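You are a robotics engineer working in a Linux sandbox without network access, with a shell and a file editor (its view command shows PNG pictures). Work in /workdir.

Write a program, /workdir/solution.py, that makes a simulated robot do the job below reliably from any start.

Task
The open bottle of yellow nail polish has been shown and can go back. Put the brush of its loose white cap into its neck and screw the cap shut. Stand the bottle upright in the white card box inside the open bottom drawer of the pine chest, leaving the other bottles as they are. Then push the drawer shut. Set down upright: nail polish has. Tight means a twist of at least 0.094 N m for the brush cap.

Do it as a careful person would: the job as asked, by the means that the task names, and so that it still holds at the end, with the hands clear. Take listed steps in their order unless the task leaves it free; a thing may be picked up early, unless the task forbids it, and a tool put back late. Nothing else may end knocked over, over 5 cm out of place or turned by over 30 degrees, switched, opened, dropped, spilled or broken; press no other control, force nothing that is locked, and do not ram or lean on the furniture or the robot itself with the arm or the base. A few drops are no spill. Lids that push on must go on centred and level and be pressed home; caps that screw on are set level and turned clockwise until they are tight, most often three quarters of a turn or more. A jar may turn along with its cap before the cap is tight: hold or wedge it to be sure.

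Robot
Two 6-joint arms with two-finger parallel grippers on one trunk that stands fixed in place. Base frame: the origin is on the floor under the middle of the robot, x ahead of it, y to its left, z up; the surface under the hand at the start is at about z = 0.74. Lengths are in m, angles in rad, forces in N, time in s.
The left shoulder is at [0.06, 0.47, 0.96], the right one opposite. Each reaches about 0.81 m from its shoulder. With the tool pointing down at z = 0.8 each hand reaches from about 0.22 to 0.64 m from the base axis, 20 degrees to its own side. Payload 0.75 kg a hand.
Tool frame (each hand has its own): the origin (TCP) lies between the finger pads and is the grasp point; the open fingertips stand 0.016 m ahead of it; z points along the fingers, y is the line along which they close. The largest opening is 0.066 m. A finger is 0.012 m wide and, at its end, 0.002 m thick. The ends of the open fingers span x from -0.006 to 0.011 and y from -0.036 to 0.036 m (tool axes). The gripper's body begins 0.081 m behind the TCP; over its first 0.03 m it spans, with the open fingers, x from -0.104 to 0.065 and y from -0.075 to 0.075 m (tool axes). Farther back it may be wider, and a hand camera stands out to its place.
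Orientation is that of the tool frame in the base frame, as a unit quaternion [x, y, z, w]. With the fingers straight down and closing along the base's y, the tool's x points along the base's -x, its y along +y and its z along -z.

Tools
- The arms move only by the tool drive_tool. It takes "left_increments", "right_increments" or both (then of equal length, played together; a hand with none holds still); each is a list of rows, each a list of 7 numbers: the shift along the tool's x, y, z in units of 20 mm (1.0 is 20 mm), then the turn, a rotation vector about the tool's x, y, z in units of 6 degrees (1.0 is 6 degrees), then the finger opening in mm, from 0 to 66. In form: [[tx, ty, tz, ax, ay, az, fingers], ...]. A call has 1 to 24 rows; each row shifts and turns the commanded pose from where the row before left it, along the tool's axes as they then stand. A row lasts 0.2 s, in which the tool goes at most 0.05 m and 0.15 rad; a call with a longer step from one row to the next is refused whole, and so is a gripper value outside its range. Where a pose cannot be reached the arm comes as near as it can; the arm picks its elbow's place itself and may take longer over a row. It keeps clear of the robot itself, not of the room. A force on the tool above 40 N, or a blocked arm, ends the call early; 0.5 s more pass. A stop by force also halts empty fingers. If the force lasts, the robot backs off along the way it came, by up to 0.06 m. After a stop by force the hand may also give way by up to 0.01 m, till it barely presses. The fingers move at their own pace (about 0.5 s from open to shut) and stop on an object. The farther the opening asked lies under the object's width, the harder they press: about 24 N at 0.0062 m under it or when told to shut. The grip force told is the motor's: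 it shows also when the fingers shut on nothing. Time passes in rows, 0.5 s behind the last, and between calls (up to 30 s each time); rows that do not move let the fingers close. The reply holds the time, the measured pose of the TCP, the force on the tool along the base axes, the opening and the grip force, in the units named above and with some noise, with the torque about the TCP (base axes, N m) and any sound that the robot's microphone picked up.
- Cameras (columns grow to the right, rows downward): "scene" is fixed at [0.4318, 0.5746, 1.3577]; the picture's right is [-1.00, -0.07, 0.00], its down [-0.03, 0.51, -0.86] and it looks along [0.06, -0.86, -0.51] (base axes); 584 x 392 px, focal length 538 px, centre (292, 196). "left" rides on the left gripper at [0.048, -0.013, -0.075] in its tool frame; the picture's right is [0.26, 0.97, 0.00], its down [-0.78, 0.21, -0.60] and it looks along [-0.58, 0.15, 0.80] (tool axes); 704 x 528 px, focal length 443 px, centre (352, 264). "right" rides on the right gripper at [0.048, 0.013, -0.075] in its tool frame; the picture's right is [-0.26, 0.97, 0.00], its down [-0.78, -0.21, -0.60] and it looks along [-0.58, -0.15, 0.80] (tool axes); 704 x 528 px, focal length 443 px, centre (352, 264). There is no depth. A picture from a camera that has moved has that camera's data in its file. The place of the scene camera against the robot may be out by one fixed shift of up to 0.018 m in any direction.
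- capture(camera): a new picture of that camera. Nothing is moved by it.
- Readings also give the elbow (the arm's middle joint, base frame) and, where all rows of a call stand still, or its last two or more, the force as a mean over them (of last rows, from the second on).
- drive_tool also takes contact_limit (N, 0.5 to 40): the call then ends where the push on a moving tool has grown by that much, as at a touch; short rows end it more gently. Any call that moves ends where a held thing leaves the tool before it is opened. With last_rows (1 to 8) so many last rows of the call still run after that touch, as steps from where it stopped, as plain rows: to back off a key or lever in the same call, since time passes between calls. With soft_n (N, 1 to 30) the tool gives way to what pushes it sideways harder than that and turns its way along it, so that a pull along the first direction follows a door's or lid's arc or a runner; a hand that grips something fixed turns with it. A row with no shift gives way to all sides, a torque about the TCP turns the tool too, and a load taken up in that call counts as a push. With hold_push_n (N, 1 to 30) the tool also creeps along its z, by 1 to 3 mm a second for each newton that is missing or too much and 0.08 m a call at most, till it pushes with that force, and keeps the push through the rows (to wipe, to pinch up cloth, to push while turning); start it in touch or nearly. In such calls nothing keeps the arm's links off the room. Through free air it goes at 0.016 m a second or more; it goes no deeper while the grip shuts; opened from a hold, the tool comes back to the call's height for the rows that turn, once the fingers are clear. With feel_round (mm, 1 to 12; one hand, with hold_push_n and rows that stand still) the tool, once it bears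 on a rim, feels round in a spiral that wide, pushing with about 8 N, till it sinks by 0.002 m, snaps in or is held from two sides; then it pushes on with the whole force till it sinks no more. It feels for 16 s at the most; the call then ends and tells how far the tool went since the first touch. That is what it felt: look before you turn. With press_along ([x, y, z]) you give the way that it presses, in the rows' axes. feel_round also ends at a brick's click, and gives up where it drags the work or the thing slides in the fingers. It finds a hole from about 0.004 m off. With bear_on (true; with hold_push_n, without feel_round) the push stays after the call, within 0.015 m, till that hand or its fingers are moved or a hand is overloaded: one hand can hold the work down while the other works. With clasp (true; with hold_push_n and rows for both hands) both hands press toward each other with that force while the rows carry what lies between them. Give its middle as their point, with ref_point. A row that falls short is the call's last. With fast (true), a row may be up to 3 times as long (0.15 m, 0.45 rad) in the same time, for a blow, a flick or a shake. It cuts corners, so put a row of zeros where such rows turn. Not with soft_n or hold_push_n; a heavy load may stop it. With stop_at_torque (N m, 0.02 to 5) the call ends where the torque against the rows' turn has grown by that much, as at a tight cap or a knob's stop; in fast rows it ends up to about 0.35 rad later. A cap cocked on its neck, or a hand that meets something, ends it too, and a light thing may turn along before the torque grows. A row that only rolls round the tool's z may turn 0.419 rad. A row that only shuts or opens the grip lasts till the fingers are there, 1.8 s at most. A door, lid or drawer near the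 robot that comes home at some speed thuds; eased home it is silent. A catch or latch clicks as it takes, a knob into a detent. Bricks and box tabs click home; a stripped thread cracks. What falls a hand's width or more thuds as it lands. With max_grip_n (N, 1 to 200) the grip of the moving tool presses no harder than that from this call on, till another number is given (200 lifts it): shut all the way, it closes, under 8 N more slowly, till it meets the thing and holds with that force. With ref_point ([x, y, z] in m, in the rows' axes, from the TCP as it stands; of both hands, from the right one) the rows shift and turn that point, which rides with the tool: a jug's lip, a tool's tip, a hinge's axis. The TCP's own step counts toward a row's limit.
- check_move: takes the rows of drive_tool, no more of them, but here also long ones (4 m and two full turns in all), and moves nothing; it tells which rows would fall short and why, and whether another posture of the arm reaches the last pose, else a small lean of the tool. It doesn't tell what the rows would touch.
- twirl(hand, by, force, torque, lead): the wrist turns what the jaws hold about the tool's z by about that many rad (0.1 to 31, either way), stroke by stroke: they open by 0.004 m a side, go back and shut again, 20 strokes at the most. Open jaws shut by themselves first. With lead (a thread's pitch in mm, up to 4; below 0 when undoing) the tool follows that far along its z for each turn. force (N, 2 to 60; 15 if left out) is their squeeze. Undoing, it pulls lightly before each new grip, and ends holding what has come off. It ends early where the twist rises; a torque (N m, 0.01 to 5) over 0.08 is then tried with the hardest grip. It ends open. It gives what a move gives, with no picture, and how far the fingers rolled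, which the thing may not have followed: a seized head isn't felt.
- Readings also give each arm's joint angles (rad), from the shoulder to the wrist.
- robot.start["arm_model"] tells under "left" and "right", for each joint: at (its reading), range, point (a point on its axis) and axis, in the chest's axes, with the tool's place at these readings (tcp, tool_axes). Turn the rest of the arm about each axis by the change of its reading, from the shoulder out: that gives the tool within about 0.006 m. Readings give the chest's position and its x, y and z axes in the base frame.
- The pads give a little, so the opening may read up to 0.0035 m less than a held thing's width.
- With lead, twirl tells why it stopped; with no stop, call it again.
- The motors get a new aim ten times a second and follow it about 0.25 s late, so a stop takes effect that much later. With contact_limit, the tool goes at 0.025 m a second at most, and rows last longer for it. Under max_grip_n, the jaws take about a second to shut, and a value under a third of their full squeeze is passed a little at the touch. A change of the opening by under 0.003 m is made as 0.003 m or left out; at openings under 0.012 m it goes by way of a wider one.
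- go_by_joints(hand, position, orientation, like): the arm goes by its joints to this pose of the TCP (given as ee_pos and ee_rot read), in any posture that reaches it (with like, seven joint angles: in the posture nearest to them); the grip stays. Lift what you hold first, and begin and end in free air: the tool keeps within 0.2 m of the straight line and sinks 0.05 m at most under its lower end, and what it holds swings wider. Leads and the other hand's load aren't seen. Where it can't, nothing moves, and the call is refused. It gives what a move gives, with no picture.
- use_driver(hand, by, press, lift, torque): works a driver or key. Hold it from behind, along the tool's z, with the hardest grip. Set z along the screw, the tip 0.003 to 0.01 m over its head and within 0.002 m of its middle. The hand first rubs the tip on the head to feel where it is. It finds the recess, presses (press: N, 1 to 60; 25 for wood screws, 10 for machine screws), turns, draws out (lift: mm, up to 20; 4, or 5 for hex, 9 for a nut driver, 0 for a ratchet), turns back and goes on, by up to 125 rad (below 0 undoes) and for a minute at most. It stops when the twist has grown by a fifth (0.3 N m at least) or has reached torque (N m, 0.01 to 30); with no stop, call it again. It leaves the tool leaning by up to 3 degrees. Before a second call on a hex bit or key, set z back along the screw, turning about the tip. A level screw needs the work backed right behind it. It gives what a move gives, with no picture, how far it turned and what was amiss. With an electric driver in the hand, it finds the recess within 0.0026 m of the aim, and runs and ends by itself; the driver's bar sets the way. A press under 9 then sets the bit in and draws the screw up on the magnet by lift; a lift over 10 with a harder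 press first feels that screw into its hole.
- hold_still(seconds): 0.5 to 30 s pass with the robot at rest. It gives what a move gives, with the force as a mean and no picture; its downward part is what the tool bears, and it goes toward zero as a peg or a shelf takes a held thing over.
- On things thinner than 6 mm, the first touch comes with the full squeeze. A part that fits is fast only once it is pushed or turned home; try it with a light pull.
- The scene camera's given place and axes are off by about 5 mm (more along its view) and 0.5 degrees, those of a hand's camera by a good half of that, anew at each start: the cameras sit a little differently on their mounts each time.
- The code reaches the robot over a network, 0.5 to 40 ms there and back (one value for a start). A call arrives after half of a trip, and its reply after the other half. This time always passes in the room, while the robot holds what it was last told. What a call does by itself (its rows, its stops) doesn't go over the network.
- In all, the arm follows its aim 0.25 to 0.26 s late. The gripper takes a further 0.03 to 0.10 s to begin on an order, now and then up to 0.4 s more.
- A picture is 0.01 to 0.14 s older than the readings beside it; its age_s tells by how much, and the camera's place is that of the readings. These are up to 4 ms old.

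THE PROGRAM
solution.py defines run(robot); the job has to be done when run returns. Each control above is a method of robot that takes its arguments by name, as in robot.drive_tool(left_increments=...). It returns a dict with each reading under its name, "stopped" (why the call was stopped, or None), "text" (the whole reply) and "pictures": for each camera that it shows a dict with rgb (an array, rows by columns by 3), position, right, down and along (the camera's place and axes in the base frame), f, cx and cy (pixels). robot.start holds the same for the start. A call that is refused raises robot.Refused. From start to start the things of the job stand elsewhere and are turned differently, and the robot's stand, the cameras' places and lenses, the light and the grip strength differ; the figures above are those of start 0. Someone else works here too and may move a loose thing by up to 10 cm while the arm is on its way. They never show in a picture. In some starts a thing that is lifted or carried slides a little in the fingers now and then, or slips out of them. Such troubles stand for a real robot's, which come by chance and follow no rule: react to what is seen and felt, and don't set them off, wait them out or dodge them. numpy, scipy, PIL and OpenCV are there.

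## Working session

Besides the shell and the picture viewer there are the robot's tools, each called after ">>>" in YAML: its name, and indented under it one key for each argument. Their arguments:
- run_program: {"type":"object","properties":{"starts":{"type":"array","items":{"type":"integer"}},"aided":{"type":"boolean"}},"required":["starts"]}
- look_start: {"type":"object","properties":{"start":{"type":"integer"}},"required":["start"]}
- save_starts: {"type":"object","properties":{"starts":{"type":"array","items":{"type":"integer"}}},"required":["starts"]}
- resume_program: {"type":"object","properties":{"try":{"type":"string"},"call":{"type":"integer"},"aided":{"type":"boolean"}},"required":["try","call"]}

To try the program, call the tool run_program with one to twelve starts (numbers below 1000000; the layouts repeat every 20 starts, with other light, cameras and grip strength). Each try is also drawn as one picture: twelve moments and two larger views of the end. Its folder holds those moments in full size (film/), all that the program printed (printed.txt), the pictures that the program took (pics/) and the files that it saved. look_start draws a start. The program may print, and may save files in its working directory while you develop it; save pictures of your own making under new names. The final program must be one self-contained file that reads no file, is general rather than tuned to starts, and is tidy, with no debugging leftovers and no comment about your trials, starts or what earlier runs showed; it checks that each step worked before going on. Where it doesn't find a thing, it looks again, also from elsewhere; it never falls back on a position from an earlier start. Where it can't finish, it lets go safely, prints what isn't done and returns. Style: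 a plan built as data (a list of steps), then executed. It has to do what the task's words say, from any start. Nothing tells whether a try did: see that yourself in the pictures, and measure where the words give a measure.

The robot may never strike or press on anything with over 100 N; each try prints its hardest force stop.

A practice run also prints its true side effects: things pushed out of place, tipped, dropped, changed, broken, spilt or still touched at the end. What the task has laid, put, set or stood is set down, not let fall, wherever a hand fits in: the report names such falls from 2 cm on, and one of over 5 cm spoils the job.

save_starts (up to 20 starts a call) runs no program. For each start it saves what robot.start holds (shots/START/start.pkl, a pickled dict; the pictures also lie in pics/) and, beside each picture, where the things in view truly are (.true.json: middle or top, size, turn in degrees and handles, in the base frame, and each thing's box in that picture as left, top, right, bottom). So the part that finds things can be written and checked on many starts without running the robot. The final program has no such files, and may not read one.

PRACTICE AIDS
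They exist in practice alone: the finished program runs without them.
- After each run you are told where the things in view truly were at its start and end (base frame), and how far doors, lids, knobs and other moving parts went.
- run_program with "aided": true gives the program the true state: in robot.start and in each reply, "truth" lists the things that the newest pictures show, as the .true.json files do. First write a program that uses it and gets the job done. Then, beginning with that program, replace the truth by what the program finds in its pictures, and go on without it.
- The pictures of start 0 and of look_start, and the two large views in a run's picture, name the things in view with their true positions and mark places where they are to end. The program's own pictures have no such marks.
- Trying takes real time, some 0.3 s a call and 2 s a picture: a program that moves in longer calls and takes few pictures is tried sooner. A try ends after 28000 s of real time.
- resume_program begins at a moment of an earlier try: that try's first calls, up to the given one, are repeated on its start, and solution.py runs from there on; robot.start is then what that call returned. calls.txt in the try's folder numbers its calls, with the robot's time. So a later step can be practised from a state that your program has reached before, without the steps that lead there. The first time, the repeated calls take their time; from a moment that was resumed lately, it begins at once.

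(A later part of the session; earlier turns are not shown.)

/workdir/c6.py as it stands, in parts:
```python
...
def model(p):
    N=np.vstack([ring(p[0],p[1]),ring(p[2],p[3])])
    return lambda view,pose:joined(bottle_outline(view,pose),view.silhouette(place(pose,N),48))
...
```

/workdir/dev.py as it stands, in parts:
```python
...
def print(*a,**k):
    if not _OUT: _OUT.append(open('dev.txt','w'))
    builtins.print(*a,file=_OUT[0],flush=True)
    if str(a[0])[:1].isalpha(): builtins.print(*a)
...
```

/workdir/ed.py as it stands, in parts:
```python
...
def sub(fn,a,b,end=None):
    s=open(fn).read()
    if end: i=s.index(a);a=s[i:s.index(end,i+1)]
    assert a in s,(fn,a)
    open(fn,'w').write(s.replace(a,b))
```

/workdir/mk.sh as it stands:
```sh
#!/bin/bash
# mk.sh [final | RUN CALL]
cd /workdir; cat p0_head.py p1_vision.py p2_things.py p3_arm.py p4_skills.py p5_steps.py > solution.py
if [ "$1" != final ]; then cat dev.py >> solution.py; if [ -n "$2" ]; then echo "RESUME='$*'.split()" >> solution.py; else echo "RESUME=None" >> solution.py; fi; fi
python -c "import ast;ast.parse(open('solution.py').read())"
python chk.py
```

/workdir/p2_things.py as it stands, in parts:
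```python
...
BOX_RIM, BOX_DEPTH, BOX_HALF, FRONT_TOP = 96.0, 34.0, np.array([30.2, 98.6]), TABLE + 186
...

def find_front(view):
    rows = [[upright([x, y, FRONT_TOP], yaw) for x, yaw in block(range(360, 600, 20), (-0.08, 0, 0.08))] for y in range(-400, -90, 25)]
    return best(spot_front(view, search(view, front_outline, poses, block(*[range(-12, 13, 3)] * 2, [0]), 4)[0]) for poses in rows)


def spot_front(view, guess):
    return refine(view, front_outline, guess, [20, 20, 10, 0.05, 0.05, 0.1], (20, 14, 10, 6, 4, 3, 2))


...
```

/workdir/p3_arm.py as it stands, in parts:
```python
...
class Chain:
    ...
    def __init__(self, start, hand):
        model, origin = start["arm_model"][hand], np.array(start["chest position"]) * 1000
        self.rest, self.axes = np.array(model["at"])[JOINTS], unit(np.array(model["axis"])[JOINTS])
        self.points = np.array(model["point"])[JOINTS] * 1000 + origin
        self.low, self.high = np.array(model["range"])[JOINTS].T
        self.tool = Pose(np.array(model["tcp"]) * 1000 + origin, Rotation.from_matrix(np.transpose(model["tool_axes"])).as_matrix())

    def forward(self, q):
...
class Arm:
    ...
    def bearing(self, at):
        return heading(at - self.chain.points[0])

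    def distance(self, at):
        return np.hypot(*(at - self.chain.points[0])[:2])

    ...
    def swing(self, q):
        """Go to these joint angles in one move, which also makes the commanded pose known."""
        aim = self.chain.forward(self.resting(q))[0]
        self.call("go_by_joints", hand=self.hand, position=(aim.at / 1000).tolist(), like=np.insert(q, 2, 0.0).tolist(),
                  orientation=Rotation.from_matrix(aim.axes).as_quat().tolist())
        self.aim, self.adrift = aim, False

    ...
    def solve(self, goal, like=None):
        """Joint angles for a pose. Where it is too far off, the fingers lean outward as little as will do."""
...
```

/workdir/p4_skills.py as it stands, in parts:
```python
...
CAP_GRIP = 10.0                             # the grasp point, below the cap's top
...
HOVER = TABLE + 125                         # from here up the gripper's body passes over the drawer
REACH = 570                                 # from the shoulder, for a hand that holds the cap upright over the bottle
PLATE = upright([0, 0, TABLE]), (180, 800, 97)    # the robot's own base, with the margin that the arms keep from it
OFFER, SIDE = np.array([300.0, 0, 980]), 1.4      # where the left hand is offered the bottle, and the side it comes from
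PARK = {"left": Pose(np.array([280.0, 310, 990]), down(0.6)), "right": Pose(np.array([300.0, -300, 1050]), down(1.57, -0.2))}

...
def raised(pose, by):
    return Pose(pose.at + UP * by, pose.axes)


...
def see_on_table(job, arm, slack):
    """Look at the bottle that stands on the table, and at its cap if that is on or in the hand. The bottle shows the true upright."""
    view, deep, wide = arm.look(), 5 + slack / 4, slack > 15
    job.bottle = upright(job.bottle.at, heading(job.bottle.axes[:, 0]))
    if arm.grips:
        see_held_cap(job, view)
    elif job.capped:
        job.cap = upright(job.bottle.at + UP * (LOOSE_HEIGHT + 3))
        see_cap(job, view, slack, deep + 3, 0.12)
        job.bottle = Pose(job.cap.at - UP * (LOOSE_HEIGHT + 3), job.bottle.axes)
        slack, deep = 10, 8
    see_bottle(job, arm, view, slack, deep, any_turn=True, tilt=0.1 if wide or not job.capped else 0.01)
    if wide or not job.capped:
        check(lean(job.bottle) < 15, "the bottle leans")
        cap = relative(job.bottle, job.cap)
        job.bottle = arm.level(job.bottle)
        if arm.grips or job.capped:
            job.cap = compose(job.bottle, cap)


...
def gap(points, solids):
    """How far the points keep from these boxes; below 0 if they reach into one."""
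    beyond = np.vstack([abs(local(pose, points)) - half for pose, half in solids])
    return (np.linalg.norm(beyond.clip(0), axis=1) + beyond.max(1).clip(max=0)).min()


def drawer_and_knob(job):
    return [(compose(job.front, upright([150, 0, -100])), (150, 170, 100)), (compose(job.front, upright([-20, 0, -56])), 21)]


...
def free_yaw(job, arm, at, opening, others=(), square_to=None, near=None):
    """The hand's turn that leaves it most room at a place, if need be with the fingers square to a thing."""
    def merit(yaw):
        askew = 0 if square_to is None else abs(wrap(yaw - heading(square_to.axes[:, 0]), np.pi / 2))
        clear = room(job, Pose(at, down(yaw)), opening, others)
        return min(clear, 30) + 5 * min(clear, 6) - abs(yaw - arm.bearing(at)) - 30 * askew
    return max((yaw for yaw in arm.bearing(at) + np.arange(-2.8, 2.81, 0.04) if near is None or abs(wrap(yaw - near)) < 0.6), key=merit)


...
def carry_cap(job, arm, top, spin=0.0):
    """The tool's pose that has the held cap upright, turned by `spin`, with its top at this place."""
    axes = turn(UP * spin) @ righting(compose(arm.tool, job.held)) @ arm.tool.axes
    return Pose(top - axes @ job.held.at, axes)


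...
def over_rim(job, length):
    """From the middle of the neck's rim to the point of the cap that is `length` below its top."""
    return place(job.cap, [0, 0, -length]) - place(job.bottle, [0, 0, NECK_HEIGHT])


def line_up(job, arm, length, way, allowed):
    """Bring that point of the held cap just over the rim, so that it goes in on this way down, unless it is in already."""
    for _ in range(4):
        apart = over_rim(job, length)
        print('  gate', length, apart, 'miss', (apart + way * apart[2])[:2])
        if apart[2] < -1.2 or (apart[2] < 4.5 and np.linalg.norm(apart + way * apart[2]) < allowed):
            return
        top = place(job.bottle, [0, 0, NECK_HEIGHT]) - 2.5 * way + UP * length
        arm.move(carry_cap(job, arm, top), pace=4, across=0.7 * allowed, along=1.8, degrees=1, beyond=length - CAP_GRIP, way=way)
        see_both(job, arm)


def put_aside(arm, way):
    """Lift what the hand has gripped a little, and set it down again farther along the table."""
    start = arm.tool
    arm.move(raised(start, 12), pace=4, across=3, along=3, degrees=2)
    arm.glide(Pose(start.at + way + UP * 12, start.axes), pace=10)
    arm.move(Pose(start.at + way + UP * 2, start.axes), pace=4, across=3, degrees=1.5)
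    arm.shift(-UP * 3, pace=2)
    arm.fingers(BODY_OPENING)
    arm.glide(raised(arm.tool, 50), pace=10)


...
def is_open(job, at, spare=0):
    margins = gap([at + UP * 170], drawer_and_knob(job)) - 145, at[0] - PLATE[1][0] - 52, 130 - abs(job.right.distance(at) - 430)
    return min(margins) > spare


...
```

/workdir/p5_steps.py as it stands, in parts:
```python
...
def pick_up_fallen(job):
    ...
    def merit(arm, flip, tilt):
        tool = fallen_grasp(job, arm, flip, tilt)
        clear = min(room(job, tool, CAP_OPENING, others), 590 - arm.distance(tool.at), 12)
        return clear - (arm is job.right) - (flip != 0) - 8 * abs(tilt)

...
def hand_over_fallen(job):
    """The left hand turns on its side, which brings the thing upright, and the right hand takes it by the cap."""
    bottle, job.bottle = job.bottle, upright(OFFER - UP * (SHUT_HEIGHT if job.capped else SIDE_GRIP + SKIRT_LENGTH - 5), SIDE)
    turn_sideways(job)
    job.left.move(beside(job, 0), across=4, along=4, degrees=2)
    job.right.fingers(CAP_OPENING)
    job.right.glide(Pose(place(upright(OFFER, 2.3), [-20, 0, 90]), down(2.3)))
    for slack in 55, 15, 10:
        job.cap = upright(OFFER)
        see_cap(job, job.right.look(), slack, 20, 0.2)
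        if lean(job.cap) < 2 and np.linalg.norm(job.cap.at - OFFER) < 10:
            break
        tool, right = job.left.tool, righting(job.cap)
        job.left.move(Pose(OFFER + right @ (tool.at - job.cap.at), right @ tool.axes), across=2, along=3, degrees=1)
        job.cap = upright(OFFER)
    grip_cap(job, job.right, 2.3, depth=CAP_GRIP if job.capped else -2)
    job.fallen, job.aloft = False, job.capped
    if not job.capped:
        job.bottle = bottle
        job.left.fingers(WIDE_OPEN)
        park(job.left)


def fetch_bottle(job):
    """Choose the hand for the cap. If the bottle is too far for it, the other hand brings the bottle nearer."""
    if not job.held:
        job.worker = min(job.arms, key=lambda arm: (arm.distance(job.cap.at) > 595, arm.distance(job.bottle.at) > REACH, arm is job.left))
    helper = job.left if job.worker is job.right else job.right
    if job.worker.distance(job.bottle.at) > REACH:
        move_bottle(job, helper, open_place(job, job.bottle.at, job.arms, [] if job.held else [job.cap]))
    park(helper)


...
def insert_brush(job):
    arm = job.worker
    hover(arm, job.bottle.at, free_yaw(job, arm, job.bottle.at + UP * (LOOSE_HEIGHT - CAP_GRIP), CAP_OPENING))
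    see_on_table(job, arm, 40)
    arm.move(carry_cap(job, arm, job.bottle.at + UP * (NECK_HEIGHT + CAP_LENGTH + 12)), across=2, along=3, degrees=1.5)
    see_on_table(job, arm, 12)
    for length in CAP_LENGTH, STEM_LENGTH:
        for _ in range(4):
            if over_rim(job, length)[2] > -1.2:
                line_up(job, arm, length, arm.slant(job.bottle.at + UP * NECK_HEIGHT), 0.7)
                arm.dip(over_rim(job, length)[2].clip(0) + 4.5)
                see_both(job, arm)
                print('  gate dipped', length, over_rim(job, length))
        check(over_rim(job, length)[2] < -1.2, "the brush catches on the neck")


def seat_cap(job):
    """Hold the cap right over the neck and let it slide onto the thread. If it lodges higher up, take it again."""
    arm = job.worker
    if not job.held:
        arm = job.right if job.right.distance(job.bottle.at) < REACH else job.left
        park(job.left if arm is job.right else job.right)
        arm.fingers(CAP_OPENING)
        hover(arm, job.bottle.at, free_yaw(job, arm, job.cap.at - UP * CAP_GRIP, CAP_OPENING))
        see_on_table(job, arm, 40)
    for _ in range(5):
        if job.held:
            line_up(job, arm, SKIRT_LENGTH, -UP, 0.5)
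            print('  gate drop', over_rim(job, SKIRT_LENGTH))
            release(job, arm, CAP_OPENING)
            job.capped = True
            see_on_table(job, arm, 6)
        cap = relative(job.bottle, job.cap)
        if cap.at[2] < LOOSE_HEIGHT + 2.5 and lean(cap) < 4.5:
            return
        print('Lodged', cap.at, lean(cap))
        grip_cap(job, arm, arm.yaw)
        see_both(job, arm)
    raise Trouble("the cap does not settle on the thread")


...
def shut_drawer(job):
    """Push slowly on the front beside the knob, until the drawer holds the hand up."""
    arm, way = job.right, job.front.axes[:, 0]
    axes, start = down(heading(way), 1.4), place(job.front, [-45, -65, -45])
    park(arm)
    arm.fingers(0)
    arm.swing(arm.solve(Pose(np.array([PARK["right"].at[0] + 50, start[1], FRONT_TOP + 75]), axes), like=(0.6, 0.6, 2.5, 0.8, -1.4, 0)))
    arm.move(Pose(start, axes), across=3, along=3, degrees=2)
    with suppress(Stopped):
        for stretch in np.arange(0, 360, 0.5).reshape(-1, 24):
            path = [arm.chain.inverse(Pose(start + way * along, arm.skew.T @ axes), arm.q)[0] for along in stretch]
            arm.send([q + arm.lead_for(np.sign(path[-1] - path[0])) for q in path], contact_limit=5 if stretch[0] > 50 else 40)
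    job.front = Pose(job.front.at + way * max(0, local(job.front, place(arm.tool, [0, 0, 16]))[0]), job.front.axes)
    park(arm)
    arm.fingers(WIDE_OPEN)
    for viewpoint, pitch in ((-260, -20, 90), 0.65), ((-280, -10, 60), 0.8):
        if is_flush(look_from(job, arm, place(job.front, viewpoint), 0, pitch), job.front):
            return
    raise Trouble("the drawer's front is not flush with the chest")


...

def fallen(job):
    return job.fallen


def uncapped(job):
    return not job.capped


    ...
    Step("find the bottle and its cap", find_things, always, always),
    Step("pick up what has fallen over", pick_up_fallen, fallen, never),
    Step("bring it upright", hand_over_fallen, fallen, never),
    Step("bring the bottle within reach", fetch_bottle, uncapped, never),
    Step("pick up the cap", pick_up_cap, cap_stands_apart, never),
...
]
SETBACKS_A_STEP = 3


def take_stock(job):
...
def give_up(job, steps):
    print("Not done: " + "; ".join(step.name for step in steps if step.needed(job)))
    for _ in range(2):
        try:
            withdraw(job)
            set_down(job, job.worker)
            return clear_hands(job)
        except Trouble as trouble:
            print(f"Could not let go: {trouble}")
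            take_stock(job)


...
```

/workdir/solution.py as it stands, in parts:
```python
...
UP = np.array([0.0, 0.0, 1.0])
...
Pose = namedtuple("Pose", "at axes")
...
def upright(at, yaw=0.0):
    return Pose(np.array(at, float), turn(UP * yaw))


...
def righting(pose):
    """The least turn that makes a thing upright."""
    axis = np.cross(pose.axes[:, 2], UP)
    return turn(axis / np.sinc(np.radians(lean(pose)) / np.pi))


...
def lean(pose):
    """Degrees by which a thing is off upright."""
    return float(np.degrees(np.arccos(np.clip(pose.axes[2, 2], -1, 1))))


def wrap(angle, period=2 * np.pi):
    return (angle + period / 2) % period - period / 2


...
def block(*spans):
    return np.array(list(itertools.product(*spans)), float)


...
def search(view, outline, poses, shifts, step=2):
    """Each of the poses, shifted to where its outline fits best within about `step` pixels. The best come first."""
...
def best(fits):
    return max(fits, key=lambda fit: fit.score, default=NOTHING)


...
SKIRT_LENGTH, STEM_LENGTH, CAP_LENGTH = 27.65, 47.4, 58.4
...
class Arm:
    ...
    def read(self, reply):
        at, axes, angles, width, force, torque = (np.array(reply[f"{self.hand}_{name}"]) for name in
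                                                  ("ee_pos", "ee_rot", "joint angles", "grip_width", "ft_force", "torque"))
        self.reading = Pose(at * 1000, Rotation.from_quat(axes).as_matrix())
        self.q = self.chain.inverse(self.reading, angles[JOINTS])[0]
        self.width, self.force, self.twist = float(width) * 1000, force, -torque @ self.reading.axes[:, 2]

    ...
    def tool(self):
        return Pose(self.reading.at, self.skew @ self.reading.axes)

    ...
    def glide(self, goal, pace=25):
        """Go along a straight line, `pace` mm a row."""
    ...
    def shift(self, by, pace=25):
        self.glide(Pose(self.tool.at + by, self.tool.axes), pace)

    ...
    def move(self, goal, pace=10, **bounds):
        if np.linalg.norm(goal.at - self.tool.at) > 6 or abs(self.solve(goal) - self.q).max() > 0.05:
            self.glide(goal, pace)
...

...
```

View /workdir/v/a.png

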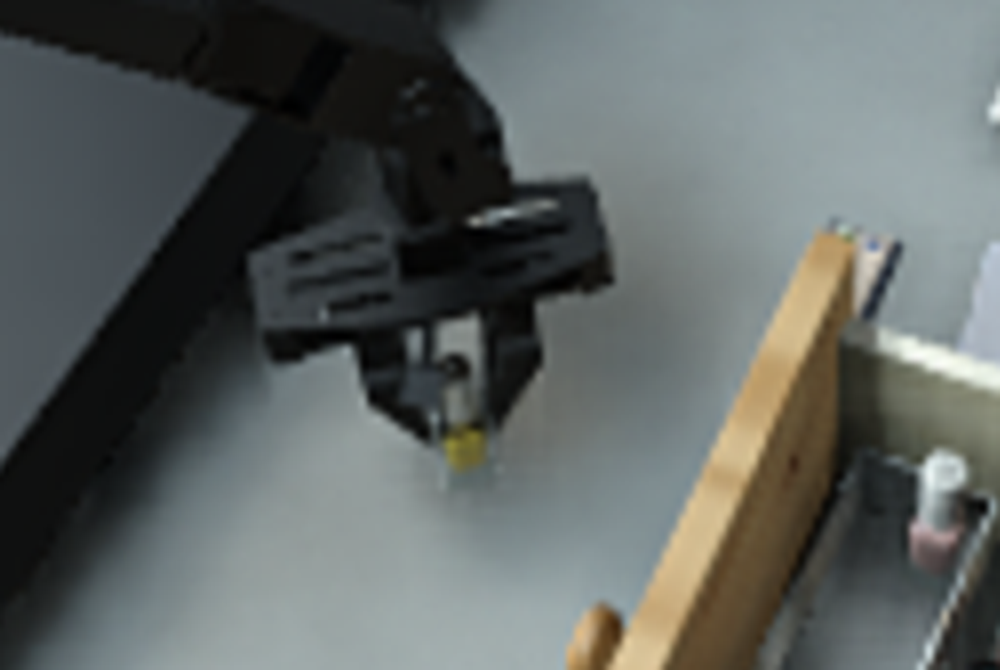

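```bash
cd /workdir && mkdir -p old/v37 && cp p*.py dev.py old/v37/ && cat ed.py && cat > e.py <<'EOF'
from ed import *
sub('p4_skills.py','''    arm.move(raised(start, 12), pace=4, across=3, along=3, degrees=2)
    arm.glide(Pose(start.at + way + UP * 12, start.axes), pace=10)
    arm.move(Pose(start.at + way + UP * 2, start.axes), pace=4, across=3, degrees=1.5)
    arm.shift(-UP * 3, pace=2)
''','''    for at, pace in (start.at, 4), (start.at + way, 10):
        arm.move(Pose(at + UP * 15, start.axes), pace, across=3, along=3, degrees=1.5)
    arm.glide(Pose(start.at + way - UP * 2, start.axes), pace=2)
''')
sub('p4_skills.py',"        print('  gate', length, apart, 'miss', (apart + way * apart[2])[:2])\n","")
sub('p5_steps.py',"                print('  gate dipped', length, over_rim(job, length))\n","")
sub('p5_steps.py',"            print('  gate drop', over_rim(job, SKIRT_LENGTH))\n","")
sub('p5_steps.py',"        print('Lodged', cap.at, lean(cap))\n","")
sub('p5_steps.py','''        tool, right = job.left.tool, righting(job.cap)
        job.left.move(Pose(OFFER + right @ (tool.at - job.cap.at), right @ tool.axes), across=2, along=3, degrees=1)
''','''        tool, rotation = job.left.tool, righting(job.cap)
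        job.left.move(Pose(OFFER + rotation @ (tool.at - job.cap.at), rotation @ tool.axes), across=2, along=3, degrees=1)
''')
s=open('p5_steps.py').read()
s=s.replace('def fallen(job)','def has_fallen(job)').replace(', fallen, never',', has_fallen, never').replace('def uncapped(job)','def cap_is_off(job)').replace(', uncapped, never',', cap_is_off, never')
s=s.replace('''SETBACKS_A_STEP = 3
''','''SETBACKS_A_STEP = 3
SETBACKS = Trouble, ValueError, IndexError, cv2.error       # an outline that cannot be fitted at all is one, too
''').replace('''        except Trouble as trouble:
            print(f"Could not {step.name}''','''        except SETBACKS as trouble:
            print(f"Could not {step.name}''').replace('''        except Trouble as trouble:
            print(f"Could not let go''','''        except SETBACKS as trouble:
            print(f"Could not let go''')
open('p5_steps.py','w').write(s)
EOF
python e.py && ./mk.sh final && grep -n "print(" solution.py && awk 'length>128{print FILENAME": "FNR": "length}' p?_*.py; python -m pyflakes solution.py 2>&1 | head
```

```text
import os;os.chdir('/workdir')
def sub(fn,a,b,end=None):
    s=open(fn).read()
    if end: i=s.index(a);a=s[i:s.index(end,i+1)]
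    assert a in s,(fn,a)
    open(fn,'w').write(s.replace(a,b))
1411:    print("Not done: " + "; ".join(step.name for step in steps if step.needed(job)))
1418:            print(f"Could not let go: {trouble}")
1431:            print(f"Could not {step.name}: {trouble}")
1438:    print("The bottle is shut tight and stands in the card box, and the drawer is shut.")
p2_things.py: 131: 135
p2_things.py: 132: 131
p3_arm.py: 23: 132
p4_skills.py: 63: 134
p4_skills.py: 114: 136
p4_skills.py: 199: 129
p4_skills.py: 242: 129
p5_steps.py: 124: 138
p5_steps.py: 338: 136
python3.13: No module named pyflakes
```

```bash
cd /workdir && cat > e.py <<'EOF'
from ed import *
sub('p2_things.py','def find_front(view):','''def find_front(view):
    shifts = block(*[range(-12, 13, 3)] * 2, [0])
    rows = [[upright([x, y, FRONT_TOP], yaw) for x, yaw in block(range(360, 600, 20), (-0.08, 0, 0.08))]
            for y in range(-400, -90, 25)]
    return best(spot_front(view, search(view, front_outline, poses, shifts, 4)[0]) for poses in rows)


''','def spot_front')
sub('p3_arm.py','''        self.tool = Pose(np.array(model["tcp"]) * 1000 + origin, Rotation.from_matrix(np.transpose(model["tool_axes"])).as_matrix())
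''','''        tool_axes = Rotation.from_matrix(np.transpose(model["tool_axes"])).as_matrix()
        self.tool = Pose(np.array(model["tcp"]) * 1000 + origin, tool_axes)
''')
sub('p4_skills.py','''    """Look at the bottle that stands on the table, and at its cap if that is on or in the hand. The bottle shows the true upright."""
''','''    """Look at the standing bottle, which shows the true upright, and at its cap if that is on it or in the hand."""
''')
sub('p4_skills.py','''    return max((yaw for yaw in arm.bearing(at) + np.arange(-2.8, 2.81, 0.04) if near is None or abs(wrap(yaw - near)) < 0.6), key=merit)
''','''
    yaws = arm.bearing(at) + np.arange(-2.8, 2.81, 0.04)
    return max((yaw for yaw in yaws if near is None or abs(wrap(yaw - near)) < 0.6), key=merit)
''')
sub('p4_skills.py','''        arm.move(carry_cap(job, arm, top), pace=4, across=0.7 * allowed, along=1.8, degrees=1, beyond=length - CAP_GRIP, way=way)
''','''        arm.move(carry_cap(job, arm, top), pace=4, across=0.7 * allowed, along=1.8, degrees=1,
                 beyond=length - CAP_GRIP, way=way)
''')
sub('p4_skills.py','''    margins = gap([at + UP * 170], drawer_and_knob(job)) - 145, at[0] - PLATE[1][0] - 52, 130 - abs(job.right.distance(at) - 430)
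    return min(margins) > spare
''','''    from_drawer, from_base = gap([at + UP * 170], drawer_and_knob(job)), at[0] - PLATE[1][0]
    return min(from_drawer - 145, from_base - 52, 130 - abs(job.right.distance(at) - 430)) > spare
''')
sub('p5_steps.py','''    if not job.held:
        job.worker = min(job.arms, key=lambda arm: (arm.distance(job.cap.at) > 595, arm.distance(job.bottle.at) > REACH, arm is job.left))
''','''    def drawbacks(arm):
        return arm.distance(job.cap.at) > FULL_REACH, arm.distance(job.bottle.at) > REACH, arm is job.left

    if not job.held:
        job.worker = min(job.arms, key=drawbacks)
''')
sub('p4_skills.py','''REACH = 570                                 # from the shoulder, for a hand that holds the cap upright over the bottle
''','''REACH, FULL_REACH = 570, 595                # from the shoulder, for a hand pointing down: over the bottle, and at the table
''')
sub('p5_steps.py','590 - arm.distance(tool.at)','FULL_REACH - 5 - arm.distance(tool.at)')
sub('p5_steps.py','''    arm.swing(arm.solve(Pose(np.array([PARK["right"].at[0] + 50, start[1], FRONT_TOP + 75]), axes), like=(0.6, 0.6, 2.5, 0.8, -1.4, 0)))
''','''    ahead = Pose(np.array([PARK["right"].at[0] + 50, start[1], FRONT_TOP + 75]), axes)
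    arm.swing(arm.solve(ahead, like=WRIST_LEVEL))
''')
sub('p4_skills.py','''PARK = {''','''WRIST_LEVEL = 0.6, 0.6, 2.5, 0.8, -1.4, 0         # the right arm's posture, roughly, with the fingers pointing ahead
PARK = {''')
EOF
python e.py && ./mk.sh final && awk 'length>128{print FILENAME": "FNR": "length}' p?_*.py; grep -n "#" solution.py | cut -c1-170
```

```text
29:# ---------------------------------------------------------------- geometry
104:# ---------------------------------------------------------------- fitting outlines to pictures
246:# ---------------------------------------------------------------- the things, and how they look
248:# The pose of the cap is at the middle of its top, that of the bottle at the middle of its foot, that of the box at the
249:# middle of its rim, and that of the drawer at the middle of its front's upper outer edge, with x into the chest.
416:# ---------------------------------------------------------------- the arms
421:LEAST_BEND = 0.72                           # at a straighter elbow the joints' friction reads as a great force
674:# ---------------------------------------------------------------- seeing and handling
676:CAP_GRIP = 10.0                             # the grasp point, below the cap's top
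677:BODY_GRIP, SIDE_GRIP = 33.0, 18.0           # the same above the bottle's foot, for a hand from above and from the side
679:HOVER = TABLE + 125                         # from here up the gripper's body passes over the drawer
680:REACH, FULL_REACH = 570, 595                # from the shoulder, for a hand pointing down: over the bottle, and at the table
681:PLATE = upright([0, 0, TABLE]), (180, 800, 97)    # the robot's own base, with the margin that the arms keep from it
682:OFFER, SIDE = np.array([300.0, 0, 980]), 1.4      # where the left hand is offered the bottle, and the side it comes from
683:WRIST_LEVEL = 0.6, 0.6, 2.5, 0.8, -1.4, 0         # the right arm's posture, roughly, with the fingers pointing ahead
692:        self.worker = self.right            # the hand that has the cap in its care
694:        self.held = None                    # the cap's pose in that hand, while it is there
695:        self.capped = False                 # the cap is on the bottle
696:        self.fallen = False                 # the cap lies on its side, with the bottle if it is on that
697:        self.aloft = False                  # the bottle has been lifted from where it `stood`
986:# ---------------------------------------------------------------- the steps
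1346:# ---------------------------------------------------------------- the plan
1384:# After a setback the work is taken up again at the last step, up to the failed one, that can start from how things are.
1409:SETBACKS = Trouble, ValueError, IndexError, cv2.error       # an outline that cannot be fitted at all is one, too
```

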